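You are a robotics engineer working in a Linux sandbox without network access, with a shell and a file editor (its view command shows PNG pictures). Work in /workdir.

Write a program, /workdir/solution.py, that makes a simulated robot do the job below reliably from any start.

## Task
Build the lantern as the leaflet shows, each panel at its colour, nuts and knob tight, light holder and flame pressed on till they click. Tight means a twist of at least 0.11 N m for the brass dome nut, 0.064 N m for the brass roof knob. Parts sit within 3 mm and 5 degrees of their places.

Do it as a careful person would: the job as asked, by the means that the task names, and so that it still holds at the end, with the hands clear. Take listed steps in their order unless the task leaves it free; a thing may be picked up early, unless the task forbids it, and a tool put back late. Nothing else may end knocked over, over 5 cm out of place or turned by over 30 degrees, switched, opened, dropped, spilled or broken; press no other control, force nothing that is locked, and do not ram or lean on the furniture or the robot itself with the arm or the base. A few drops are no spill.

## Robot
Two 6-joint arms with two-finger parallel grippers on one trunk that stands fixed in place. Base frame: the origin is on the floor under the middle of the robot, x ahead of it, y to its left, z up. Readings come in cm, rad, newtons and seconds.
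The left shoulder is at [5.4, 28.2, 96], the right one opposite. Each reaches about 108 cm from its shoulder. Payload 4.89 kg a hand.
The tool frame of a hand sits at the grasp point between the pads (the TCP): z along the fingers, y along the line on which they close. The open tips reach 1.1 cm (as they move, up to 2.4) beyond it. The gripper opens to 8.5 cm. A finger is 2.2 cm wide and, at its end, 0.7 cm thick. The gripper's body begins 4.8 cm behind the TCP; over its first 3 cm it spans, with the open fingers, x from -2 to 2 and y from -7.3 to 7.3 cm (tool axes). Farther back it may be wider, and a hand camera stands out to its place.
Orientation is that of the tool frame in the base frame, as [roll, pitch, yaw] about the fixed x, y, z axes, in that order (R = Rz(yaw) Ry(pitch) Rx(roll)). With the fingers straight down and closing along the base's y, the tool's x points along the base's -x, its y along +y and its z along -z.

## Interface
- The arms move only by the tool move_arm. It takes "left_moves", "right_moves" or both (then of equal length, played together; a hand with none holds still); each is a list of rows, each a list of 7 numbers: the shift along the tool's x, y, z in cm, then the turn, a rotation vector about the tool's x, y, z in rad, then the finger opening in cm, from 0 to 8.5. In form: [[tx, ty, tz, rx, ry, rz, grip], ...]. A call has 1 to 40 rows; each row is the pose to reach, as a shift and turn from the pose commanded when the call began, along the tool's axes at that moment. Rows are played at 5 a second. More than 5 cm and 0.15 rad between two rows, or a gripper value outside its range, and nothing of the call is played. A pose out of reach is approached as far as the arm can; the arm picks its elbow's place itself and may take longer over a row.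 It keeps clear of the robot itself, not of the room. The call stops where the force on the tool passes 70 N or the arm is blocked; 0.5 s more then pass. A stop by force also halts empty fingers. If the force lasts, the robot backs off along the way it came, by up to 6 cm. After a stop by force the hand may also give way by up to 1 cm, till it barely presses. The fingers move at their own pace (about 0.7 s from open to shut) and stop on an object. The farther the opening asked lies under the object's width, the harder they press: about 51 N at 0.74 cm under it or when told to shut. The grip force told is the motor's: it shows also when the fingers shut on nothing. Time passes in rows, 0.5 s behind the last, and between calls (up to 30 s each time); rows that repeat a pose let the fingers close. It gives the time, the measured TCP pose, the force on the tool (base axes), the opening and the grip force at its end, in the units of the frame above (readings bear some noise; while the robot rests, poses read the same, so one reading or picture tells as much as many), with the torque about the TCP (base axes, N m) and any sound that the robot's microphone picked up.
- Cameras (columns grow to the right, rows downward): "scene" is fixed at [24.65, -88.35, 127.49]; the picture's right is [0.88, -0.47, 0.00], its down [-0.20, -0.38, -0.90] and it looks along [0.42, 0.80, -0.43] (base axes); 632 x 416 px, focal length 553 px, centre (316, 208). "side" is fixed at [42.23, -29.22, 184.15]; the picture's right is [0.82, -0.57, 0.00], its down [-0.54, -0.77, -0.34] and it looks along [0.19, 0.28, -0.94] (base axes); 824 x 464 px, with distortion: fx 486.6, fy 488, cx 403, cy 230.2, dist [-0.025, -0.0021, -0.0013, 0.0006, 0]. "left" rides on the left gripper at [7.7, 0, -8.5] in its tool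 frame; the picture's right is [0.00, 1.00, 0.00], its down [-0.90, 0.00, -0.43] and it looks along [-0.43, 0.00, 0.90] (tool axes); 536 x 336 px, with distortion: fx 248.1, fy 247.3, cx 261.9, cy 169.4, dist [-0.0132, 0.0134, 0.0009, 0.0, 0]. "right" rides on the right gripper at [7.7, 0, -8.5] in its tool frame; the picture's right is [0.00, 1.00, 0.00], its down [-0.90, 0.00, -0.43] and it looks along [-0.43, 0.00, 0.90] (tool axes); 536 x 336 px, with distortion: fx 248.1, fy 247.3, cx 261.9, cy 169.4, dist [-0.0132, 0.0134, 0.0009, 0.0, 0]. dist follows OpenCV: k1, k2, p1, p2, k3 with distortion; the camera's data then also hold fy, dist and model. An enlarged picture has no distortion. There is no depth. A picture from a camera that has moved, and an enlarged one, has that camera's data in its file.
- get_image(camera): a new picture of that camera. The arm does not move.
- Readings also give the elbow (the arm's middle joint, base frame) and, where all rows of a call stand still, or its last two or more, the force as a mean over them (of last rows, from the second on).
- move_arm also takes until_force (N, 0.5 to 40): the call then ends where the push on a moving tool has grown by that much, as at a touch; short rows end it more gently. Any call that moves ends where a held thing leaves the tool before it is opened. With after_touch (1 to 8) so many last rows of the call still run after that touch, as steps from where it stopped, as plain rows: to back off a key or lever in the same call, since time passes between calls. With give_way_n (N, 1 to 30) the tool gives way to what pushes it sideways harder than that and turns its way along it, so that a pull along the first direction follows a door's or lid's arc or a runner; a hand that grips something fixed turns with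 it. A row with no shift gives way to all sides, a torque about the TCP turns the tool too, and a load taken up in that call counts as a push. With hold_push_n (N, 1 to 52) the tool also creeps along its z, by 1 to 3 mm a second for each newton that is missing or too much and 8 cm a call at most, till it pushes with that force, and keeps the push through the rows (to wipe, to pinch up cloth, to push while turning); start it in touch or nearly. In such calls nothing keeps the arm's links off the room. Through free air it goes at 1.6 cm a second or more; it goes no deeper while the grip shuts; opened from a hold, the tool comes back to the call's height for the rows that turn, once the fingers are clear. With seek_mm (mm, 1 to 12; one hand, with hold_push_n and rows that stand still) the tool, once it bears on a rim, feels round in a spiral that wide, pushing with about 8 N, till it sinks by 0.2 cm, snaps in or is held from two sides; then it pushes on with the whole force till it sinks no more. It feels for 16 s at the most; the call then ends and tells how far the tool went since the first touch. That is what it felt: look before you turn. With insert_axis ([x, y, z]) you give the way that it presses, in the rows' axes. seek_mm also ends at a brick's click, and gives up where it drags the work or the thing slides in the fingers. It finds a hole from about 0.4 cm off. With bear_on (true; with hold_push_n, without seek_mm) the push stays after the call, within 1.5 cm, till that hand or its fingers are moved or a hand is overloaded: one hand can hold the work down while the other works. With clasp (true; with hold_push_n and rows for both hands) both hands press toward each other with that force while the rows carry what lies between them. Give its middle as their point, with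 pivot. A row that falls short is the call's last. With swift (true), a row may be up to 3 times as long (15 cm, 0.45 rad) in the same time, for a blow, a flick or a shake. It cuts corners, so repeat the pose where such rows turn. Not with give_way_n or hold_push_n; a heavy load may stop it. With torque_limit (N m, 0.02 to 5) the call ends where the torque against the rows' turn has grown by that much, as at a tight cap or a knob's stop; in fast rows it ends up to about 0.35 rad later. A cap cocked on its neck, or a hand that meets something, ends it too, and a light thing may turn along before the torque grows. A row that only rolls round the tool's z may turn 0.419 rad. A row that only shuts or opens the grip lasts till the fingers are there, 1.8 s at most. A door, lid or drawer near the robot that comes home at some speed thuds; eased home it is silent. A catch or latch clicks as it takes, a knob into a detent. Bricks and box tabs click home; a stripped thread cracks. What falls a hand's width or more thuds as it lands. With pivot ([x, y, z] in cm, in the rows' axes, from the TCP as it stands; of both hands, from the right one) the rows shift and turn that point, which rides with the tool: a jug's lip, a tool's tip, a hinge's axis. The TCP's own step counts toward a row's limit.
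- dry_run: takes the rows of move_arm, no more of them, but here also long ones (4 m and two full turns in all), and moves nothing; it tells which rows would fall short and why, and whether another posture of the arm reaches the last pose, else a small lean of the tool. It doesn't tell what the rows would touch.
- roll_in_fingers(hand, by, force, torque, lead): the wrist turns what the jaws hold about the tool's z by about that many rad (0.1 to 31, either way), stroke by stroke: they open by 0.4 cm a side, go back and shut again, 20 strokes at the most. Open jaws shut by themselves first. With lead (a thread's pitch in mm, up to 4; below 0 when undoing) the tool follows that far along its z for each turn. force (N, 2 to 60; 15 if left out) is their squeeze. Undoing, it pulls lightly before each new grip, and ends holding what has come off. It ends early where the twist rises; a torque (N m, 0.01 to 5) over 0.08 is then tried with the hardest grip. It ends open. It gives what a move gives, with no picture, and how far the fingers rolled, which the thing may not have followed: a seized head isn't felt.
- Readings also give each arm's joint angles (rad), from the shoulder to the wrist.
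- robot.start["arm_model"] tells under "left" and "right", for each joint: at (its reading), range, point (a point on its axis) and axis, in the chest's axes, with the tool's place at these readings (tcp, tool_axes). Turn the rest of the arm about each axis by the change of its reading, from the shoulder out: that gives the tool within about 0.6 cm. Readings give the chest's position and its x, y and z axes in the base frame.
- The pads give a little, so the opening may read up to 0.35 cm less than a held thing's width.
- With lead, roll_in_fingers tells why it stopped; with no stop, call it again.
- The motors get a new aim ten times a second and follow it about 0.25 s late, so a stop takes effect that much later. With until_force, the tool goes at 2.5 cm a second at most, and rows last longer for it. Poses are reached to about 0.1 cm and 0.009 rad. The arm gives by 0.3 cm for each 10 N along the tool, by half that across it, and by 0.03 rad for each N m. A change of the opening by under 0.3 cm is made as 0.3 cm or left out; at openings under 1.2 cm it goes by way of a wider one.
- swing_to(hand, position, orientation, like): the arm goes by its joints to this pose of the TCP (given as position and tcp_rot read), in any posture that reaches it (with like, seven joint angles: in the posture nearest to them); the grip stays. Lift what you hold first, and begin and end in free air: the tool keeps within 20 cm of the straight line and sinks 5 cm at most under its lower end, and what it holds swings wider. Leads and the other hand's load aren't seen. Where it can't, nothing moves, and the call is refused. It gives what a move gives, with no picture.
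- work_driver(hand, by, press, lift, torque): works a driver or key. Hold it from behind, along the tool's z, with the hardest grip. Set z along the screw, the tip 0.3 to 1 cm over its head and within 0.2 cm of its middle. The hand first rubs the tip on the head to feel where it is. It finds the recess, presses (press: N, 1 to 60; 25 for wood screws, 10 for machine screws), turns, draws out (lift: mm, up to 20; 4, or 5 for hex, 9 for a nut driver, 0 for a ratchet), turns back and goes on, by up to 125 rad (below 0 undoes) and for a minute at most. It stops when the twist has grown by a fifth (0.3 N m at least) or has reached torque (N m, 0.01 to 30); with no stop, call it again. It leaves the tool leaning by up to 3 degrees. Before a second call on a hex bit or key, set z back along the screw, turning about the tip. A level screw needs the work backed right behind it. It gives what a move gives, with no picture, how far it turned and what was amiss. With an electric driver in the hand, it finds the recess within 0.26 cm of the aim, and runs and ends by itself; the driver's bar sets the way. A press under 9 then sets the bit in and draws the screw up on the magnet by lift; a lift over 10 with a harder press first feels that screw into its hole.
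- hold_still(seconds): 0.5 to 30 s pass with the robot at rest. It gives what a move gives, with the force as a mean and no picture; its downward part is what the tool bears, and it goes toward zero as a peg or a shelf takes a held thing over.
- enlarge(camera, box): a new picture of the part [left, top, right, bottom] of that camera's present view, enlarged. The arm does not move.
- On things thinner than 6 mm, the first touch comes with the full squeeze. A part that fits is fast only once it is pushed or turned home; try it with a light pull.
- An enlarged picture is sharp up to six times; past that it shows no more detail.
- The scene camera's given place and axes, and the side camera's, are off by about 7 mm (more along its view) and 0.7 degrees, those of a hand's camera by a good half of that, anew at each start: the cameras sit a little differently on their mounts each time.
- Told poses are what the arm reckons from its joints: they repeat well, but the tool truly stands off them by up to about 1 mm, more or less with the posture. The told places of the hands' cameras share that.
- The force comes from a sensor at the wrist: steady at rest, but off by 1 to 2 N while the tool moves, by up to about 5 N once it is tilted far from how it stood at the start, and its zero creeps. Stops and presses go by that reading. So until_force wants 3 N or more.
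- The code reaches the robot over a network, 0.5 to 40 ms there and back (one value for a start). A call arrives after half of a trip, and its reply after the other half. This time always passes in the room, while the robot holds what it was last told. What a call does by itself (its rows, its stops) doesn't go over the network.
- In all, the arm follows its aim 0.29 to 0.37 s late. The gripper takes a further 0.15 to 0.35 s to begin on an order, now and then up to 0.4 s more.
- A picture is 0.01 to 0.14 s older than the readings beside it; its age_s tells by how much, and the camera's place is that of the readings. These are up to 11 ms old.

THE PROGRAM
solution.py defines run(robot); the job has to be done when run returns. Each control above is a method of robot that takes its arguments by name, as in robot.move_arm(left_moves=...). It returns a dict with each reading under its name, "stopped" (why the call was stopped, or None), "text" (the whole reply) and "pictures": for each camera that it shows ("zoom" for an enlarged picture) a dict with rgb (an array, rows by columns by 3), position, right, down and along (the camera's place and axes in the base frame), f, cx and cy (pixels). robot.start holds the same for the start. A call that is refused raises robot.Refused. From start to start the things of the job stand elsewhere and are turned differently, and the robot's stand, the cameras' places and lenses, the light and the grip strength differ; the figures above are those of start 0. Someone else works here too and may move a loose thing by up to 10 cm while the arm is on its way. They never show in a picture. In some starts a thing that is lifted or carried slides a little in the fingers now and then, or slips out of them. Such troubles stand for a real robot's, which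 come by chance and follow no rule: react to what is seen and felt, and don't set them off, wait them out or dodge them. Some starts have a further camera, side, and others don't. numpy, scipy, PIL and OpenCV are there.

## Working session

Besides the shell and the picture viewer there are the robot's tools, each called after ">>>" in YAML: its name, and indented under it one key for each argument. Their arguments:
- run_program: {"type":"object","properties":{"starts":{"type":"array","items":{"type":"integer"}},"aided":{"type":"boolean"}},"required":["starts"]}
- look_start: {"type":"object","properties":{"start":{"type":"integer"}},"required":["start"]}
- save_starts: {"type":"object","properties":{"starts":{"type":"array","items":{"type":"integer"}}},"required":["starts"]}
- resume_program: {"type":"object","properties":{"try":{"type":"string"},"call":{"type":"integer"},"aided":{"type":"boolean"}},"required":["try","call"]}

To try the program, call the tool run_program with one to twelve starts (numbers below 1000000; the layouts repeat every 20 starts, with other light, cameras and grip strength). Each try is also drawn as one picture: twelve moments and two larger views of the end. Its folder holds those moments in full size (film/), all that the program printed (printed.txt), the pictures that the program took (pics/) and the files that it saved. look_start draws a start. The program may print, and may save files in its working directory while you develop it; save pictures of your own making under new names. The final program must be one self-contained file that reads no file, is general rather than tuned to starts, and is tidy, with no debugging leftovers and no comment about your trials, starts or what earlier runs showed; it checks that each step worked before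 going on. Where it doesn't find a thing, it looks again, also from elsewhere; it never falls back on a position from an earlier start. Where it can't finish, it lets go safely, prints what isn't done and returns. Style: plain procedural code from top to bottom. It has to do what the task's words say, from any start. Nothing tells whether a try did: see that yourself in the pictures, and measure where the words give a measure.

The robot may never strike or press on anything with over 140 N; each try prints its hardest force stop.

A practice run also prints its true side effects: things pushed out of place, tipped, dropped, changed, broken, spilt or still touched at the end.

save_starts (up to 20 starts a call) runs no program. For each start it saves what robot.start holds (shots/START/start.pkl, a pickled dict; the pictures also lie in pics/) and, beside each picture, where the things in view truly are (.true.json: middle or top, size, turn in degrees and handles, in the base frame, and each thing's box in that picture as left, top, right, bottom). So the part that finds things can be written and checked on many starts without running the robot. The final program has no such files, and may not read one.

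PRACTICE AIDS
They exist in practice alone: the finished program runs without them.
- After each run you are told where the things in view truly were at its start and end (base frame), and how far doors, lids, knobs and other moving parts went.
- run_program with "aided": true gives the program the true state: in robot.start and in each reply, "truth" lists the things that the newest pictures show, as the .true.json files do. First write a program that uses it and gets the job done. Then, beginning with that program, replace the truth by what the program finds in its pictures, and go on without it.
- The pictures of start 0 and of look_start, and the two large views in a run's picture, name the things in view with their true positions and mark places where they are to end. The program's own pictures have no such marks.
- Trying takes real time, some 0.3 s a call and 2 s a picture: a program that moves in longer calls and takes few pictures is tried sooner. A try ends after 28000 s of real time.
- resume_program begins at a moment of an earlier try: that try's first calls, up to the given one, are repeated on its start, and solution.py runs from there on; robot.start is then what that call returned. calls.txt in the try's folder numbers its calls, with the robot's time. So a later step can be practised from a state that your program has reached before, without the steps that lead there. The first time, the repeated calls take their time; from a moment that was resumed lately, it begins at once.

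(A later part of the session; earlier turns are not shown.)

```bash
cd /workdir && cat src/handle.py | head -520
```

```text
# ---------------------------------------------------------------- getting about

BODY = [box((-5.4, 0), 3.0, (-11.7, -8.0)), box((0, 9.5), 1.7, (-11.3, -8.0)), box(3.8, 3.8, (-16.0, -10.0)),
        box(5.0, 5.0, (-30.0, -16.0))]  # the hand behind its knuckles, in tool axes
JOINT_RADIUS = 5.5
LOW = 5.0                               # a load this high over the trays clears all but the tall parts
OUTWARD = {'left': vec(0, 1, 0), 'right': vec(0, -1, 0)}


def hand_boxes(width):
    """Corners of boxes, in tool axes, that cover the hand at this opening; the two pads come first."""
    y, tip = width / 2, tip_reach(width)
    finger = box(1.15, (y, y + 0.9), (tip - 3.9, tip)), box(1.8, (y, y + 3.0), (-4.8, tip - 3.6))
    return np.array([piece * (1, side, 1) for piece in finger for side in (1, -1)] + [box(2.0, 6.5 + 0.1 * width, (-10.0, -4.8))] + BODY)


def filled(pieces):
    """Points all through the boxes round these pieces."""
    grids = [np.meshgrid(*[np.linspace(low, high, int((high - low) / 1.3) + 2) for low, high in zip(piece.min(0), piece.max(0))])
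             for piece in pieces]
    return np.concatenate([np.stack(grid, -1).reshape(-1, 3) for grid in grids])


def obstacles():
    """Points on the leaflet, the lantern and the tall loose parts."""
    leaflet = [S['leaflet'] + (z / 2, y, z) for y in range(-22, 23, 2) for z in range(0, 28, 2)]
    return np.concatenate([leaflet, apply(S['base'], filled(RIM + RODS + S['built'])), *S['things'].values()])


def box_gap(boxes, points):
    gaps = np.maximum(0, np.maximum(boxes.min(1)[:, None] - points, points - boxes.max(1)[:, None]))
    return float(np.sqrt((gaps ** 2).sum(2).min()))


def hand_gap(G, width, points):
    """How far a hand with its tool at G stays from these points."""
    return box_gap(hand_boxes(width), apply(inv(G), points))


def clearance(hand, G, width, points):
    """How far hand and wrist stay from these points and, the pads apart, from the table."""
    joints = posture(hand, G)[3]
    wrist = min(np.linalg.norm(points - joints[:, None], axis=2).min(), joints[:, 2].min() - TRAY) - JOINT_RADIUS
    return min(hand_gap(G, width, points), wrist, apply(G, hand_boxes(width)[2:])[..., 2].min() - TRAY)


def within_reach(hand, T):
    """T with the fingers tipped away from the shoulder as far as it takes to get there."""
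    axis = np.cross(level(bearing(T[:3, 3] - S['shoulder', hand])), UP)
    tipped = [shifted(T, np.r_[0, 0, 0, a * axis]) for a in np.arange(0, 0.9, 0.05)]
    return next((M for M in tipped if posture(hand, M)[0] > 0.6), tipped[-1])


def skyline():
    return TABLE + max(piece[:, 2].max() for piece in RODS + S['built'])


def safe_height(hand, T):
    """The TCP height at which the hand, turned like T, and its load pass over everything."""
    lowest_point = (np.r_[hand_boxes(0.0), hand_boxes(8.5)] @ T[2, :3]).min() - 1.3
    if S['held', hand]:
        kind, H = S['held', hand]
        lowest_point = min(lowest_point, lowest(kind, T @ H) - T[2, 3] - 3.0)
    return skyline() - lowest_point


def above(hand, T, height=0.0):
    """A pose over T in which the hand and its load clear everything."""
    M = T
    for _ in range(2):
        height = max(T[2, 3], height, safe_height(hand, M))
        M = within_reach(hand, at_height(T, height))
    return M


def keep_low(hand, T):
    """Takes a load toward T close over the table, where it has not far to fall, while the way is clear. True if it gets there."""
    (kind, H), start, tall, base = S['held', hand], S['aim', hand], obstacles(), S['base'][:3, 3]
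    if lowest(kind, start @ H) > TRAY + LOW + 1.5:
        return False
    direct = norm((T[:3, 3] - base)[:2]) > 9 and lowest(kind, T @ H) < TRAY + LOW + 1.5
    stop = T[:3, 3] if direct else base + (2, np.copysign(17, start[1, 3] - base[1]), 0)
    legs = [raised(G, TRAY + LOW - lowest(kind, G @ H)) for G in (start, frame(stop, start[:3, :3]), frame(stop, T[:3, :3]))]
    way = []
    for A, B in zip([legs[0]] + legs, legs):
        poses = between(hand, A, B, 1.5, 0.14)
        clear = [reachable(hand, G) and lowest(kind, G @ H) > TRAY + LOW - 2 and clearance(hand, G, opening(hand), tall) > 1.5
                 and box_gap(corners_of(kind)[None], apply(inv(G @ H), tall)) > 2.0 for G in poses]
        way += poses[:(clear + [False]).index(False)][-1:]
        if not all(clear):
            direct = False
            break
    if way:
        go(hand, *way)
    return direct


def travel(hand, T, grip=None, alone=True):
    """Up, across and down to T. Unless the hands are to meet, the other one gets out of the way first."""
    if alone:
        park(OTHER[hand])
    if not (S['held', hand] and keep_low(hand, T)):
        start = S['aim', hand]
        height = max(safe_height(hand, M) for M in [start] + between(hand, start, T, 200, 0.3))
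        if start[2, 3] < height - 0.2:
            go(hand, above(hand, start, height))
        go(hand, above(hand, T, height), grip=grip)
    if norm(S['aim', hand] - T) > 0.01:
        go(hand, T)


def park(hand):
    """Takes a hand to its own side; with a load it stays over the table."""
    place = S['leaflet'] - (14, 0, 0) + 34 * OUTWARD[hand] if S['held', hand] else vec(50, 0, 0) + 49 * OUTWARD[hand]
    home = within_reach(hand, at_height(down(place), 108))
    if norm(S['aim', hand] - home) > 0.5:
        travel(hand, home, alone=False)


def lower(hand, distance, limit=4.0, step=0.3, way=-UP):
    """Goes straight down, or along way, until something is felt. Returns how much of the distance is left."""
    goal = S['aim', hand][:3, 3] + distance * way
    for _ in range(int(np.ceil(distance / step / 40))):
        start = S['aim', hand]
        left = (goal - start[:3, 3]) @ way
        shifts = np.linspace(0, left, int(abs(left) / step) + 2)[1:41]
        if play(hand, [frame(d * way) @ start for d in shifts], until_force=limit)['stopped']:
            break
    return float((goal - tcp(hand)[:3, 3]) @ way)


def settle(hand, T, tolerance=0.04):
    """Works off what the hand, or the foot of its load, is left beside where the pose T would have it."""
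    point = S['held', hand][1][:3, 3] if S['held', hand] else np.zeros(3)
    for _ in range(5):
        miss = (apply(T, point) - apply(tcp(hand), point)) * (1, 1, 0)
        if norm(miss) < tolerance:
            break
        there = frame(miss) @ S['aim', hand]
        play(hand, [raised(there, 0.2), there])


def ease(hand):
    """Lifts the hand until it no longer presses."""
    for _ in range(4):
        if force(hand)[2] > 2.5:
            play(hand, [raised(S['aim', hand], 0.03 * force(hand)[2])] * 2)
    S['aim', hand] = frame(tcp(hand)[:3, 3], S['aim', hand][:3, :3])


def set_fingers(hand, width):
    S['grip', hand] = min(8.5, width)
    play(hand, [S['aim', hand]] * 3)


def let_go(hand, spare=1.2):
    if S['held', hand]:
        part_with(hand)
    set_fingers(hand, opening(hand) + spare)


# ---------------------------------------------------------------- looking for things

# Expected errors of a pose, and how far the edges are sought in each round when it is only roughly known.
FIRM, LOOSE, ASKEW = (0.3, 0.3, 0.15, 0.01, 0.01, 0.03), (0.6, 0.6, 0.5, 0.06, 0.06, 0.25), (0.6, 0.6, 0.6, 0.3, 0.3, 0.3)
COARSE = (0.8, 0.6, 0.4, 0.25, 0.15, 0.08, 0.05)
LOOK_ALIKES = ('flame', 'nut', 'knob')
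# Where the hands look from: x and y from where the base stood, and the height.
LOOKOUTS = {'right': [(-8, -27, 104), (-17, -36, 106), (2, -32, 100), (-14, -6, 106), (-14, 20, 104), (-10, -52, 106)],
            'left': [(-13, 32, 110), (-20, 22, 110), (-4, 34, 104), (-18, 44, 108), (-12, 6, 106)]}
SPACES = {'right': [(-14, -30, 106), (-10, -48, 106), (-14, 4, 106)], 'left': [(-12, 6, 106), (-16, 20, 108)]}


def lookout(hand, place):
    return within_reach(hand, down(S['leaflet'] * (1, 1, 0) - (14.5, 0, 0) + place))


def lookouts(kind):
    """Hands and tool poses from which to survey the table, beginning where this part is laid out."""
    if 'leaflet' not in S:
        return [('right', down(p)) for p in ((62, -14, 110), (72, -20, 104), (58, -30, 112), (62, 0, 108))]
    hands = ('left', 'right') if kind in ('post', *SIDES) else ('right', 'left')
    return [(hand, lookout(hand, place)) for hand in hands for place in LOOKOUTS[hand]]


def hand_for(p):
    """The hand that is to look closely at this place: the right one, unless the left gets there more easily."""
    slack = {hand: posture(hand, down(p + 8 * UP))[0] for hand in OTHER}
    return 'right' if slack['right'] > min(2.0, slack['left']) else 'left'


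def alike(kind):
    return LOOK_ALIKES if kind in LOOK_ALIKES else (kind,)


def is_loose(kind, T):
    """False for parts of the lantern, drawings on the leaflet, places out of reach, and where nothing would bear a part."""
    if 'leaflet' not in S:
        return True
    p = middle(kind, T)
    over, high = np.abs(apply(inv(S['base']), p)[:2]).max() < 7, lowest(kind, T) > TABLE + (2.5 if kind == 'frame' else 1.3)
    on_leaflet = p[0] > S['leaflet'][0] - 1.0 and abs(p[1] - S['leaflet'][1]) < 24
    built = any(norm(p - middle(other, S['base'] @ P)) < 1.8 for other, P in S['done'] if other in alike(kind))
    return (over == high or over and size_of(kind) > 5) and not (on_leaflet or built) and posture(hand_for(p), down(p))[0] > -12


def take_stock(view, kinds):
    """Notes where tall parts stand, as the hands have to keep clear of them."""
    for kind in kinds:
        found = detect(view, kind, STANDING[kind], on_level(view, view['centre'], GROUND), 24)
        for n, T in enumerate([T for score, T in found if score > (0.6 if kind == 'roof' else 0.45) and is_loose(kind, T)][:4 if kind == 'post' else 1]):
            S['things'][kind, n] = apply(T, filled([corners_of(kind)]))


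def strike_off(kind, T):
    """Forgets where a part stood that is about to be taken; of a post, the pin that it stood on remains."""
    for (other, n), points in list(S['things'].items()):
        if other == kind and (kind != 'post' or norm(points.mean(0) - middle(kind, T)) < 2.5):
            del S['things'][kind, n]
            if kind == 'post':
                S['things']['pin', n] = vec(*points.mean(0)[:2], TRAY) + box(0.4, 0.4, (0, 2))


def survey(hand, T):
    """A wide view from this pose."""
    travel(hand, T, grip=None if S['held', hand] else 8.5)
    view = look(hand)
    S.setdefault(('grey', hand), table_grey([view]))
    if hand == 'right' and ('roof', 0) in S['things']:
        take_stock(view, ['roof'])
    return view


def likely(view, kind, centre, radius, least):
    """The few poses round centre in which the view seems most to show the part. After trouble it may lie anyhow, also on the lantern."""
    fallen = (S['attempt'] > 0 or least < 0.4) and 'leaflet' in S
    rests = [T for group in (STANDING, LYING, FALLEN, PROPPED)[:4 if fallen else 2] for T in group.get(kind, [])]
    areas = [(vec(*centre[:2], GROUND), radius, 3)]
    if fallen and norm((S['base'][:3, 3] - centre)[:2]) < radius + 5:
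        areas += [(apply(S['base'], z * UP), 4, 1) for z in (BASE_FLOOR, 4.2, FRAME_TOP)]
    found = []
    for place, reach, count in areas:
        hits = [(score - 0.1 * norm((middle(kind, T) - centre)[:2]) / radius, T)
                for score, T in detect(view, kind, rests, place, reach) if score > least and is_loose(kind, T)]
        found += sorted(hits, key=lambda hit: -hit[0])[:count]
    return [T for _, T in sorted(found, key=lambda hit: -hit[0])]


def spot(kind, least):
    """Yields likely poses of a loose part: first near where it was last, then wherever a hand's camera can see."""
    if S['last'] is not None:
        last, p = S['last'], middle(kind, S['last'])
        hand = hand_for(p)
        for yaw in (0.0, 1.6, -1.6):
            T = above(hand, down(p, bearing(p - S['shoulder', hand]) + yaw), skyline() + 9)
            yield from likely(survey(hand, T), kind, p, 13, least)
        yield last
    for hand, T in lookouts(kind):
        view = survey(hand, T)
        yield from likely(view, kind, on_level(view, view['centre'], GROUND), 26, least)


def examine(kind, guess, half):
    """Measures a part, which is within half of the guess, from close by. Returns how sure that is, its pose and the views."""
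    p = middle(kind, guess)
    hand, views, found = hand_for(p), [], [(0.0, kind, guess)]
    for yaw in (QUARTER, 0.0):
        travel(hand, above(hand, down(p, yaw)), grip=None if S['held', hand] else 8.5)
        views.append(look(hand, p, size_of(kind) + half))
    floor = vec(*p[:2], lowest(kind, guess))
    for other in alike(kind):
        ways = [(FALLEN, LOOSE)] if kind in LOOK_ALIKES else [(STANDING, ASKEW), (FALLEN, ASKEW), (PROPPED, ASKEW)]
        for rests, spread in [(STANDING, LOOSE), (LYING, ASKEW)] + ways:
            for _, T in match(views, other, rests[other], floor, half)[:1] if other in rests else ():
                share, T = measure(other, T, views, spread, COARSE)
                usual = (0.04 if kind in LOOK_ALIKES else 0.1) * (rests is STANDING and spread is LOOSE)
                found.append(((share + agreement(other, T, views) + usual) * (share > 0.25), other, T))
    quality, other, T = max(found, key=lambda f: f[0])
    if kind == 'post':
        T = turned_over(kind, T) if T[2, 2] < 0 else T
        T = measure(kind, by_notches(T, views), views, LOOSE)[1] if T[2, 2] > 0.85 else T
    if kind == 'nut' and T[2, 2] > 0.9 and shows_bore(T, views):
        T = measure(kind, turned_over(kind, T), views, LOOSE)[1]
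    if norm(T[:3, 2] - UP) * min(size_of(kind), 7) < (0.5 if kind in SIDES or kind in LOOK_ALIKES else 0.25):
        T = frame(middle(kind, T) - middle(kind, flatten(T))) @ flatten(T)
    return quality * (other == kind), by_strip(kind, T, views) if kind in SIDES and T[2, 2] < 0.97 else T, views


def locate(kind):
    """Finds a loose part. Returns its pose and close views of it."""
    for least, enough in ((0.45, 0.9), (0.32, 0.75)):
        tried, best = [], (enough, None, None)
        for guess in spot(kind, least):
            if all(norm(middle(kind, guess) - p) > 1.0 for p in tried):
                tried.append(middle(kind, guess))
                quality, T, views = examine(kind, guess, max(2.2, 0.6 * size_of(kind)))
                quality -= 0.1 * sum(norm(G[:3, 3] - middle(kind, T)) < size_of(kind) + 3 for G in S['failed'][1:])
                if quality > best[0] and is_loose(kind, T):
                    best = quality, T, views
                if best[0] > 1.1:
                    break
        if best[1] is not None:
            return best[1:]
    raise Trouble('the %s is not to be found' % kind)


def calibrate(hand, kind, floor=None):
    """Finds how the hand's camera really sits, from views all round of one part, which may stand at a known height. Returns its pose."""
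    for guess in spot(kind, 0.4):
        target = middle(kind, guess)
        ahead = bearing(target - S['shoulder', hand])
        views = []
        for yaw, lean in ((1.5, 0), (1.2, 0.4), (0, 0.45), (-1.2, 0.4), (-1.5, 0), (0, 0)):
            T = down(target, ahead + yaw, lean)
            T[:3, 3] -= T[:3, 2] * (safe_height(hand, T) + 0.5 - target[2]) / np.cos(lean)
            travel(hand, within_reach(hand, T))
            views.append(look(hand, target, size_of(kind) + 0.5))
        matches = match(views[-1:], kind, STANDING[kind], vec(*target[:2], guess[2, 3]), 2.0)
        start = at_height(matches[0][1] if matches else guess, floor or GROUND)
        x, share = fit(MODELS[kind], lambda x, view: inv(view['told'] @ shifted(np.eye(4), x)) @ shifted(start, np.r_[x[6:9], 0, 0, x[9]]),
                       [0.4] * 3 + [0.01] * 3 + [1.0, 1.0, 0.002 if floor else 0.4, 0.15], views, (1.4, 1.2, 1.0, 0.8, 0.6, 0.4, 0.25, 0.15, 0.1, 0.06))
        if share > 0.5:
            S['fix', hand] = shifted(np.eye(4), x)
            return shifted(start, np.r_[x[6:9], 0, 0, x[9]])
    raise Trouble('the %s is not to be found' % kind)


# ---------------------------------------------------------------- choosing a grip

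# Where a standing part is gripped: its width there, and the height of the fingertips over its foot.
GRIPS = {'holder': (4.5, 0.3), 'light': (3.8, 1.0), 'flame': (1.28, 0.3), 'post': (2.2, 7.8), 'frame': (3.81, -0.2),
         'nut': (1.75, 0.3), 'roof': (2.36, 2.9), 'knob': (2.2, 0.6)}
# A part on its side: its width, how far from its foot it is gripped, and the tilt from which it rights itself when stood up.
SIDE_GRIPS = {'flame': (1.28, 0.8, 0.2), 'nut': (1.75, 1.1, 0.25), 'knob': (2.2, 1.7, 0.05), 'light': (3.8, 1.4, 0.5),
              'post': (2.2, 9.5, 0.0), 'roof': (7.38, 0.9, 0.7)}
# A panel by its faces: the lean of the fingers in its plane, and how far aside and how high their tips are.
FACE_GRIPS = [(0, 0, 7.9), (0.3, -1.2, 8.0), (0.6, -2.3, 8.1), (0, 1.8, 9.0), (0, 0, 9.8), (1.05, 2.0, 5.5), (0.9, 2.0, 5.5), (1.2, 2.0, 5.5),
              (QUARTER, 2.0, 5.0), (2.1, 2.0, 4.5), (2.6, 1.5, 3.6), (np.pi, 0, 4.0), (np.pi, 0, 2.2), (0.6, 1.5, 8.0)]
BESIDE_PANEL = np.concatenate([filled([box(1.1, (3.9, 6.1), (0, POST_HEIGHT)), box(0.3, (4.7, 5.3), (0, ROD_TOP - BASE_FLOOR))]) * (1, side, 1)
                               for side in (1, -1)])                    # its posts and their rods, in a panel's frame
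MOST_LEAN = 1.05                        # beyond this the hand's body would touch the table
PANEL_WIDTH = 8.6                       # a little more than the jaws open by themselves


def tips_at(p, yaw, lean, width):
    """The tool pose that puts the middle of the fingertips at p."""
    return down(p, yaw, lean) @ frame((0, 0, -tip_reach(width)))


def face_grips():
    """Costs and tool poses, in a panel's frame, of the grips on its faces."""
    return [(0.08 * n, tips_at((0, -side * y, z), camera * side * QUARTER, camera * lean, 0.3))
            for n, (lean, y, z) in enumerate(FACE_GRIPS) for side in ((1, -1) if y else (1,)) for camera in (1, -1)]


def edge_grips(kind, T):
    """Costs and tool poses that put one fingertip on the top beside a flat panel, and the other just over it."""
    floor, grips = TABLE if lowest(kind, T) < TABLE + 3 else lowest(kind, T), []
    for side in (1, -1):
        near, far = (apply(T, (0, side * y, PANEL_HEIGHT / 2)) for y in (PANEL_WIDTH / 2, -PANEL_WIDTH / 2))
        across, tilt = level(bearing(far - near)), np.arcsin(min(0.6, (far[2] + 0.65 - floor) / 8.5))
        tip = vec(*near[:2], floor) - 0.5 * across
        R = rot(tilt * np.cross(across, UP))
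        centre = tip + R @ (4.25 * across)
        grips += [(2 * tilt + 0.3 * abs(near[2] - floor), frame(centre, R) @ tips_at((0, 0, 0), bearing(across) + a, 0, 8.5)) for a in (QUARTER, -QUARTER)]
    return grips


def side_grips(kind, T, yaw):
    """Ways to grip a part that has fallen with its foot toward yaw: leaning over its head to stand it up, or else just to move it."""
    (width, along, slack), tilt = SIDE_GRIPS[kind], float(np.arccos(np.clip(T[2, 2], -1, 1)))
    P = frame(R=rz(yaw + np.pi) @ rot([0, tilt, 0]))
    P = frame(middle(kind, T) - middle(kind, P)) @ P
    best, p = np.clip(tilt - MOST_LEAN - slack, 0, 0.6), apply(P, along * UP)
    p[2] = max(lowest(kind, P) + 0.12, p[2] - 1.8)
    small = kind in LOOK_ALIKES and tilt < 2.8
    leans = [(lean, camera) for lean in {best, 0.0, 0.35, -0.35, 0.7, -0.6, 0.9, -0.9} for camera in (1, -1)]
    grips = [(2 * abs(skew) + 0.2 * abs(lean - best) + 1.2 * (tilt - lean > MOST_LEAN + slack + 0.01 or camera < 0 and kind != 'post'), P,
              tips_at(p + 1.1 * abs(np.sin(lean)) * UP, yaw + skew + np.pi * (camera < 0), camera * lean, width), width)
             for lean, camera in leans for skew in (0, 0.15, -0.15) + (0.4, -0.4, 0.7, -0.7) * small]
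    length, p = np.ptp(corners_of(kind)[:, 2]), vec(*middle(kind, P)[:2], p[2])
    return grips + [(2.2 + 0.3 * abs(lean), P, tips_at(p + 1.1 * abs(np.sin(lean)) * UP, yaw + camera * QUARTER, lean, length), length)
                    for lean, camera in leans if small]                 # by its ends


def ways_to_grip(kind, T):
    """The ways to close the fingers on a part at rest: (cost, the part's pose, the tool's pose, the width gripped)."""
    if kind in SIDES:
        by_faces = [(cost, T, T @ G, 0.3) for cost, G in face_grips()] if abs(T[2, 0]) < 0.92 else []
        return by_faces + [(cost + 2, T, G, PANEL_WIDTH) for cost, G in edge_grips(kind, T) if abs(T[2, 0]) > 0.85]
    if T[2, 2] < 0.85 and kind in SIDE_GRIPS:
        ends = [T, turned_over(kind, T)] if kind == 'post' and T[2, 2] < 0.15 else [T]
        return [grip for P in ends for turn in (np.arange(12) * np.pi / 6 if P[2, 2] < -0.97 else [0])
                for grip in side_grips(kind, P, bearing(-P[:3, 2]) + turn)]
    width, height = GRIPS[kind]
    if kind == 'frame':
        return [(0.0, T, T @ tips_at(5.1 * level(a) + height * UP, a + b, 0, width), width) for a in SIDES.values() for b in (QUARTER, -QUARTER)]
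    yaws = SIDES.values() if kind in ('post', 'roof') else np.arange(24) * np.pi / 12
    return [(abs(lean), T, T @ tips_at((height + 0.9 * abs(lean)) * UP, a, lean, width), width) for a in yaws for lean in (0, 0.4, -0.4, 0.75, -0.75)]


def is_ready(hand, kind, H, goals):
    """Whether a part that sits in this hand at H can be brought straight to one of the goals. The left hand sets only panels."""
    if kind in SIDES:
        suits = H[2, 2] < -0.8 and hand_gap(inv(H), 1.5, BESIDE_PANEL) > 0.1
    else:
        slid = kind in LOOK_ALIKES and apply(inv(H), tip_reach(1.5) * UP)[2] > GRIPS[kind][1] + 0.6
        suits = hand == 'right' and H[2, 2] < -0.95 and not slid
    return suits and any(reachable(hand, raised(T @ inv(H), 2.5)) for T in goals)


def detour(hand, kind, H, width, goals):
    """The cost of the handling that is still needed with a part that sits in this hand at H."""
    if is_ready(hand, kind, H, goals):
        return 0.1 * min(abs(posture(hand, T @ inv(H))[2]) for T in goals)
    if kind in SIDES:
        giving = apply(inv(H), filled(hand_boxes(width)))
        return 1.5 if hand == 'left' and all(hand_gap(G, 2.4, giving) > 0.3 for _, G in face_grips()[:2]) else 3.5
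    return 1.5 + 0.3 * (hand == 'left')


def way_out(G):
    """The direction from which the fingers come: from above, unless they close aslant."""
    return UP if abs(G[2, 1]) < 0.05 else -G[:3, 2]


def choose_grip(kind, T, views, goals):
    """The grip that leaves most room and least work. Returns the hand, the part's pose, the tool's, the width and the opening, or None."""
    floor, tall = lowest(kind, T), obstacles()
    rooms = [room(view, vec(*middle(kind, T)[:2], floor + 0.6), size_of(kind) + 4, (kind, T)) for view in views]
    options = [(cost + detour(hand, kind, inv(G) @ P, width, goals) + 0.05 * abs(posture(hand, G)[2]) + 0.5 * max(0, G[:3, 2] @ OUTWARD[hand])
                + sum(norm(G - other) < 1.0 for other in S['failed']), hand, P, G, width)
               for cost, P, G, width in ways_to_grip(kind, T) for hand in OTHER if G[2, 2] < 0.05 and reachable(hand, G, frame(3 * way_out(G)) @ G)]
    least, best = np.inf, None
    for cost, hand, P, G, width in sorted(options, key=lambda option: option[0]):
        for spare in (1.4, 0.7) if cost < least else ():
            gap = min(8.5, width + spare)
            free = min(clearance(hand, frame(d * way_out(G)) @ G, gap, tall) for d in (0, 3, 7, 11))
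            tips = apply(G, filled(hand_boxes(gap)[:2]))
            tips = tips[tips[:, 2] < floor + 1.8]
            bare = np.mean([np.clip(distance(tips).min(), -0.7, 0.7) for distance in rooms]) if len(tips) else 0.7
            total = cost + 0.4 * (1.4 - spare) + 0.7 - bare + 1.5 * max(0, 0.8 - free)
            if free > 0.05 and total < least:
                least, best = total, (hand, P, G, width, gap)
    return best


# ---------------------------------------------------------------- taking, handing over and putting down

def is_slack(hand, kind):
    """Whether the fingers press on nothing. The tea light is held too gently to tell."""
    return kind != 'light' and S['now'][hand + '_gripper_force'] < 2.0


def close_on(hand, kind, T, G, width):
    """Shuts the fingers on the part at T. The hand is near G, and the pads draw the part in line with them."""
    set_fingers(hand, width - 0.14 if kind == 'light' else 8.2 if width == PANEL_WIDTH else 0.0)      # the tea light's shell is thin
    if abs(opening(hand) - width) > 0.27 or is_slack(hand, kind):
        raise Trouble('the fingers did not close on the %s' % kind)
    miss, H, tips = inv(tcp(hand)) @ G, inv(G) @ T, frame(tip_reach(width) * UP)
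    if abs(H[1, 2]) < 0.9:
        H = tips @ frame(R=rot(np.arcsin(H[1, 2]) * unit(np.cross((0, 1, 0), H[:3, 2])))) @ inv(tips) @ H
    S['held', hand] = kind, frame(miss[:3, 3] * (1, 0, 1), rot(rotvec(miss[:3, :3]) * (0, 1, 0))) @ H
    S['width', hand] = opening(hand)


def straddle(hand, kind, T):
    """Rubs the lower fingertip along the top against a flat panel, which spreads the jaws, and lays the other one down beyond it.

    Returns the poses of the panel and the tool.
    """
    start = S['aim', hand]
    side = np.sign(start[2, 1])
    across, tilt = level(bearing(side * start[:3, 1])), np.arcsin(abs(start[2, 1]))
    tip = frame(apply(start, (0, -4.25 * side, tip_reach(8.5))))
    near, far = sorted((apply(T, (0, y, PANEL_HEIGHT / 2)) - tip[:3, 3] for y in (PANEL_WIDTH / 2, -PANEL_WIDTH / 2)), key=across.dot)
    way, turn = 1.0 + max(0.0, near[2]) * np.tan(tilt), tilt - np.arcsin(np.clip(far[2] - 0.3, 0, 5) / 8.5)

    def slid(distance, turn):
        return frame(distance * across) @ shifted(tip, np.r_[0, 0, 0, turn * np.cross(UP, across)]) @ inv(tip) @ start

    go(hand, slid(way, 0), step=0.2)
    play(hand, [slid(way, 0)] * 8 + [slid(way + 1.3 * t, turn * np.clip(1.6 * t - 0.5, 0, 1)) for t in np.linspace(0, 1, 26)],
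         hold_push_n=max(1.0, 6 + force(hand)[2]))
    G = tcp(hand)
    return frame(((apply(G, tip_reach(8.5) * UP) - middle(kind, T)) @ across) * across) @ T, G


def nudge(kind, T):
    """Pushes a part that the fingers cannot get round aside with their tips, rather to where there is more room."""
    p, tall, options = middle(kind, T), obstacles(), []
    turns = bearing(S['base'][:3, 0]) + np.arange(24) * np.pi / 12
    for way in map(level, turns[::2]):
        behind = vec(*p[:2], lowest(kind, T) + 0.15) + (((apply(T, corners_of(kind)) - p) @ way).min() - 1.5) * way
        space = box_gap(corners_of(kind)[None], apply(inv(T), tall - 2.5 * way))
        cost = sum(norm(apply(G, 2.4 * UP) - behind) < 1.5 for G in S['failed']) - min(space, 4) - 3 * way[0] * (p[0] < S['leaflet'][0] - 25)
        options += [(cost + abs(lean), tips_at(behind + 1.1 * abs(np.sin(lean)) * UP, yaw, lean, 0), way)
                    for yaw in turns for lean in (0, 0.4, -0.4, 0.8, -0.8)]
    for _, G, way in sorted(options, key=lambda option: option[0]):
        path = [frame(d * way) @ G for d in (0, 0.8, 1.6)] + [raised(G, d) for d in (4, 8, 12)]
        hand = next((hand for hand in OTHER if reachable(hand, *path) and all(clearance(hand, M, 0.0, tall) > 0.05 for M in path)), None)
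        if hand:
            S['failed'].append(G)
            travel(hand, raised(G, 3.0), grip=0.0)
            if lower(hand, 3.4, 3.0, 0.25) < 1.2:
                go(hand, raised(S['aim', hand], 0.1))
                lower(hand, 2.8, way=way)
            return True
    return False


def take(kind, T, views, goals):
    """Grips a part that was just measured, with whichever hand suits, and lifts it a little."""
    strike_off(kind, T)
    S['last'] = T
    choice, topples = choose_grip(kind, T, views, goals), kind in ('post', *SIDES) and T[2, 2] > 0.97
    if (choice is None or len(S['failed']) % 4 == 3) and not topples and nudge(kind, T) or choice is None:
        raise Trouble('the %s lies where no hand can take it' % kind)
```

```bash
cd /workdir && sed -n 520,760p src/handle.py
```

```text
        raise Trouble('the %s lies where no hand can take it' % kind)
    hand, T, G, width, gap = choice
    S['failed'].append(G)
    out, pads = way_out(G), apply(G, np.concatenate(hand_boxes(gap)[:2]))
    rest = 0.8 + (apply(T, corners_of(kind)) @ out).max() - (pads @ out).min()
    travel(hand, above(hand, frame(rest * out) @ G), grip=gap)
    S['around'] = [] if is_ready(hand, kind, inv(G) @ T, goals) or kind in SIDES else [(look(hand), middle(kind, T), (kind, T))]
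    go(hand, frame(rest * out) @ G)
    sight = [look(hand, apply(G, (0, 0, 2)), min(size_of(kind), 5) + 1)]
    share, now = measure(kind, T, sight, FIRM)
    if share < 0.25 or norm(now[:3, 3] - T[:3, 3]) > 0.5:
        raise Trouble('the %s is no longer where it was seen' % kind)
    now = measure(kind, now, views + sight * 2, FIRM, (0.2, 0.15, 0.08, 0.05))[1]
    deeper = 0.45 if pads[:, 2].min() < lowest(kind, T) + 0.15 and kind != 'frame' else 0.0      # then the tips feel for the top
    T, G = (frame(middle(kind, now) - middle(kind, T)) @ M for M in (T, G))
    settle(hand, frame(rest * out) @ G, 0.06)
    short = lower(hand, (S['aim', hand] - G)[:3, 3] @ out + deeper, 3.0, 0.2 if deeper else 0.35, -out)
    if short > deeper + max(0.0, lowest(kind, T) - pads[:, 2].min()) + min(0.15 + 0.15 * len(S['failed']), 0.7):
        raise Trouble('something is in the way of the fingers at the %s' % kind)
    if deeper or short > 0.15:
        go(hand, raised(S['aim', hand], 0.1))
    if width == PANEL_WIDTH:
        T, G = straddle(hand, kind, T)
    close_on(hand, kind, T, G, width)
    if lower(hand, 3.0, 4.0 if kind in LOOK_ALIKES else 25.0, 0.5, UP) > 1.5:
        let_go(hand)
        raise Trouble('the %s is stuck' % kind)
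    S['failed'].pop()


def check_hold(hand, least=0.3):
    """Measures how the load sits in the fingers now; it may have slid down or tipped in them. Of a panel, only the edge would show."""
    kind, H = S['held', hand]
    if opening(hand) < S['width', hand] - 0.25 or is_slack(hand, kind):
        raise Trouble('the %s slipped out of the fingers' % part_with(hand))
    if kind in SIDES:
        return H
    view = look(hand, middle(kind, tcp(hand) @ H), size_of(kind) + 1.0, past_load=False)
    pivot = frame((0, 0, 1.5), rot([0, np.arctan2(-tcp(hand)[2, 0], -tcp(hand)[2, 2]), 0]))      # its z is the way that things slide

    def refit(slide, tip, spread, reaches, bonus):
        def sits(x):
            return pivot @ shifted(frame(slide * UP, rot([0, tip, 0])), x) @ inv(pivot) @ H

        x, share = fit(MODELS[kind], lambda x, view: inv(eye(view)) @ view['tool'] @ sits(x), spread, [view], reaches)
        return share + bonus, share, sits(x * (1, 0, 1, 1, 1, 1))      # the pads keep it centred

    slides = np.arange(0, min(3.0, size_of(kind)), 0.7)
    tries = [refit(0, 0, (0.005, 0.15, 0.04, 0.005, 0.012, 0.02), COARSE[3:], 0.12)]
    if tries[0][1] < 0.75:
        tries += [refit(slide, 0, (0.005, 0.15, 0.5, 0.005, 0.012, 0.02), COARSE[1:], 0) for slide in slides]
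    if max(share for _, share, _ in tries) < 0.4:
        tries += [refit(slide, tip, (0.05, 0.15, 0.5, 0.005, 0.15, 0.02), COARSE[1:], -0.1) for slide in slides[::2] for tip in (0, 0.15, -0.15)]
    _, share, now = max(tries, key=lambda t: t[0])
    if share < least:
        raise Trouble('the %s does not sit in the fingers as it should' % kind)
    S['held', hand] = kind, now if share > 0.3 else H
    return S['held', hand][1]


def bring(hand, T, least=0.3):
    """Lowers the load to 2.5 over the pose T, looking how it sits. Returns the tool pose that would put it at T."""
    go(hand, raised(T @ inv(check_hold(hand, least)), 2.5))
    G = T @ inv(check_hold(hand, least))
    go(hand, raised(G, 2.5))
    return G


def ways_to_set_down(kind, H):
    """Costs and orientations of the tool that stand the load up, or else lay it down with its head to the robot."""
    angle = np.arctan2(H[0, 2], -H[2, 2])
    upright, flat = (np.clip(a, -MOST_LEAN, MOST_LEAN) for a in (-angle, np.copysign(QUARTER, angle) - angle))
    leans = [(0.0, -angle)] * int(abs(angle) < MOST_LEAN or kind == 'post') + [(4.0, flat)]
    if kind in SIDE_GRIPS and MOST_LEAN < abs(angle) < MOST_LEAN + SIDE_GRIPS[kind][2] + 0.12:
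        leans.append((0.3, upright))
    if abs(H[1, 2]) > 0.9:              # held by its ends
        leans = [(4.0, 0.0)]
    turns = [(cost, down((0, 0, 0), yaw, lean)) for cost, lean in leans for yaw in np.arange(-np.pi, np.pi, np.pi / 10)]
    return [(cost + (G @ H)[0, 2] * (cost > 1) + 0.1 * abs(bearing(-G[:3, 0])), G) for cost, G in turns]


def open_spaces(hand):
    """Yields wide views, with a point to begin at and the part that is gone from them: first the one from over where the load lay."""
    if S['around']:
        yield S['around'].pop()
    for place in SPACES[hand]:
        yield survey(hand, lookout(hand, place)), lookout(hand, place)[:3, 3], None


def free_place(hand):
    """A pose in which the load rests on a bare piece of top, back from the table's edge, that the right hand can get at."""
    (kind, H), tall, best = S['held', hand], obstacles(), (np.inf, None)
    ways = ways_to_set_down(kind, H)
    for view, point, gone in open_spaces(hand):
        centre = vec(*point[:2], TRAY)
        distance = room(view, centre, 30, gone)
        spots = ground(centre, 16, 1.0, TRAY).reshape(-1, 3)
        spots = spots[(spots[:, 0] > S['leaflet'][0] - 30.5) & (distance(spots) > 1.0)]
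        options = []
        for cost, G in ways if len(spots) else ():
            G = frame(-vec(*middle(kind, G @ H)[:2], lowest(kind, G @ H))) @ G
            load, body = apply(G @ H, filled([corners_of(kind)])), apply(G, filled(hand_boxes(opening(hand) + 1.2)))
            bare = np.min([distance(spots + (*xy, 0)) - margin for points, margin in ((load, 3.5), (body[body[:, 2] < 3.5], 0.8))
                           for xy in np.unique(np.round(points[:, :2]), axis=0)], 0)
            costs = cost + 1.5 * np.maximum(0, -bare) - 0.2 * np.minimum(bare, 2) + 0.02 * np.linalg.norm(spots - centre, axis=1) \
                + 0.06 * np.maximum(0, S['leaflet'][0] - 23 - spots[:, 0])
            options += [(c, frame(p) @ G, p) for c, p in zip(costs, spots)]
        for cost, G, p in sorted(options, key=lambda option: option[0]):
            if cost > best[0]:
                break
            if reachable(hand, G, raised(G, 10), spare=1.0) and reachable('right', down(p + 11 * UP), spare=2.5) and \
                    np.linalg.norm((tall - p)[:, :2], axis=1).min() > 5 and clearance(hand, raised(G, 1), opening(hand) + 1.2, tall) > 1.0:
                best = cost, G @ H
        if best[0] < 1.5 + min(cost for cost, _ in ways):
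            break
    if best[1] is None:
        raise Trouble('there is no free place to put the %s' % kind)
    return best[1]


def set_down(hand):
    """Puts the load on a free place, upright if the grip allows."""
    kind = S['held', hand][0]
    check_hold(hand, 0)
    T = free_place(hand)
    travel(hand, raised(T @ inv(S['held', hand][1]), LOW))
    bring(hand, T, 0)
    lower(hand, 5.0, 3.0, 0.25)
    let_go(hand)
    go(hand, raised(S['aim', hand] @ frame((0, 0, -5.0 if kind == 'post' else -3.5)), 0.5))


def meeting(giver, goals):
    """Where the other hand can take over a panel. Returns the panel's pose, the grip on it and tool poses to see its faces from."""
    (kind, H), taker, tall = S['held', giver], OTHER[giver], obstacles()
    giving = apply(inv(H), filled(hand_boxes(opening(giver) + 0.5)))
    grips = sorted(((cost + detour(taker, kind, inv(G), 0.3, goals) + sum(norm(G - other) < 1.0 for other in S['failed']), G)
                    for cost, G in face_grips() if hand_gap(G, 2.4, giving) > 0.3), key=lambda grip: grip[0])
    swings = [np.zeros(3)] + [a * level(b) for a in (0.3, 0.6, 0.9) for b in np.arange(8) * np.pi / 4]
    places = [(0.03 * back + 0.04 * up, vec(S['leaflet'][0] - back, S['base'][1, 3] + 14.5, skyline() + up)) for back in (19, 23, 27) for up in (2, 5, 9)]
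    options = []
    for cost, grip in grips[:4]:
        for swing in swings:
            for yaw in np.arange(12) * np.pi / 6:
                P = frame(R=rot(swing)) @ down((0, 0, 0), yaw) @ inv(grip)
                gives, takes = (P @ inv(H))[:3, 2], (P @ grip)[:3, 2]
                strain = 1.5 * norm(swing) + 2 * max(0, gives[2] + 0.4) + (gives - takes) @ OUTWARD[giver] - 0.3 * gives[0]
                options += [(cost + strain + extra, frame(p - middle(kind, P)) @ P, grip) for extra, p in places]
    for _, P, grip in sorted(options, key=lambda option: option[0]):
        own, G = [P @ inv(H) @ frame((0, 0, -d)) for d in (0, 10)], P @ grip
        if not (reachable(giver, *own, spare=1.0) and reachable(taker, G, G @ frame((0, 0, -7)), spare=1.0)):
            continue
        other = apply(P, giving)
        sights = [V for V in (G @ frame((0, 0, -7), rz(a)) for a in (QUARTER, -QUARTER))
                  if V[:3, 0] @ own[0][:3, 2] > -0.5 and reachable(taker, V) and abs(posture(taker, V)[2] - posture(taker, G)[2]) < 2
                  and clearance(taker, V, 2.4, other) > 1.5]
        if sights and min(clearance(giver, M, opening(giver), tall) for M in own) > 2 and min(clearance(taker, M, 2.4, tall) for M in [G] + sights) > 2:
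            return P, grip, sights
    raise Trouble('the hands cannot meet to pass the %s panel' % kind)


def hand_over(giver, goals):
    """Passes a panel to the other hand."""
    kind, H, taker = S['held', giver][0], check_hold(giver), OTHER[giver]
    T, grip, sights = meeting(giver, goals)
    near = T @ grip @ frame((0, 0, -7))
    aside = frame(22 * OUTWARD[taker]) @ near
    S['failed'].append(grip)
    travel(giver, T @ inv(H))
    travel(taker, aside, grip=2.4, alone=False)
    T, views = tcp(giver) @ check_hold(giver), []
    try:
        go(taker, near)
        for V in sights + [near]:
            go(taker, V)
            views.append(look(taker, middle(kind, T), 7.5))
            views[-1]['fingers'] += [apply(inv(eye(views[-1])) @ tcp(giver), piece) for piece in finger_shapes(opening(giver))]
        pads = frame(apply(tcp(giver), (0, 0, 1.5)), tcp(giver)[:3, :3])
        for tips in ((0,), (0.2, -0.2, 0.4, -0.4)):
            guesses = [raised(pads @ frame(R=rot([0, tip, 0])) @ inv(pads) @ T, -slide) for tip in tips for slide in (0, 1, 2, 3)]
            share, P = max((measure(kind, guess, views, ASKEW, COARSE) for guess in guesses), key=lambda m: m[0])
            if share > 0.6:
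                break
        if share < 0.35:
            raise Trouble('the %s panel is not in the %s hand as it should be' % (kind, giver))
        S['held', giver] = kind, inv(tcp(giver)) @ P
        if hand_gap(P @ grip, 2.4, apply(tcp(giver), filled(hand_boxes(opening(giver))))) < 0.1:
            raise Trouble('the %s panel has slid in the fingers' % kind)
        go(taker, P @ grip @ frame((0, 0, -5.5)))
        if lower(taker, 5.5, way=(P @ grip)[:3, 2]) > 1.0:
            raise Trouble('something is in the way of the fingers at the %s panel' % kind)
        close_on(taker, kind, P, P @ grip, 0.3)
        S['failed'].pop()
        let_go(giver, 2.0)
        if S['width', giver] > 8:       # the jaws open no wider, so the panel is drawn out of them lengthwise
            lower(taker, 8.0, 30.0, 0.5, P[:3, 2] * np.sign(grip[2, 3] - PANEL_HEIGHT / 2))
    finally:
        if S['held', taker]:
            go(giver, S['aim', giver] @ frame((0, 0, -10)))
            park(giver)
        else:
            set_fingers(taker, 2.4)
            go(taker, near, aside)


def carrier():
    return next((hand for hand in OTHER if S['held', hand]), None)


def fetch(kind, goals):
    """Gets a part into a hand so that it can be brought to one of the goals. Now and then, after trouble, it is gripped anew."""
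    anew = S['attempt'] % 3 == 0 and carrier()
    for _ in range(8):
        hand = carrier()
        if not hand:
            take(kind, *locate(kind), goals)
        elif is_ready(hand, *S['held', hand], goals) and not anew:
            return
        elif kind in SIDES:
            hand_over(hand, goals)
        else:
            set_down(hand)
        anew = False
    raise Trouble('the %s does not come to sit right in the hand' % kind)
```

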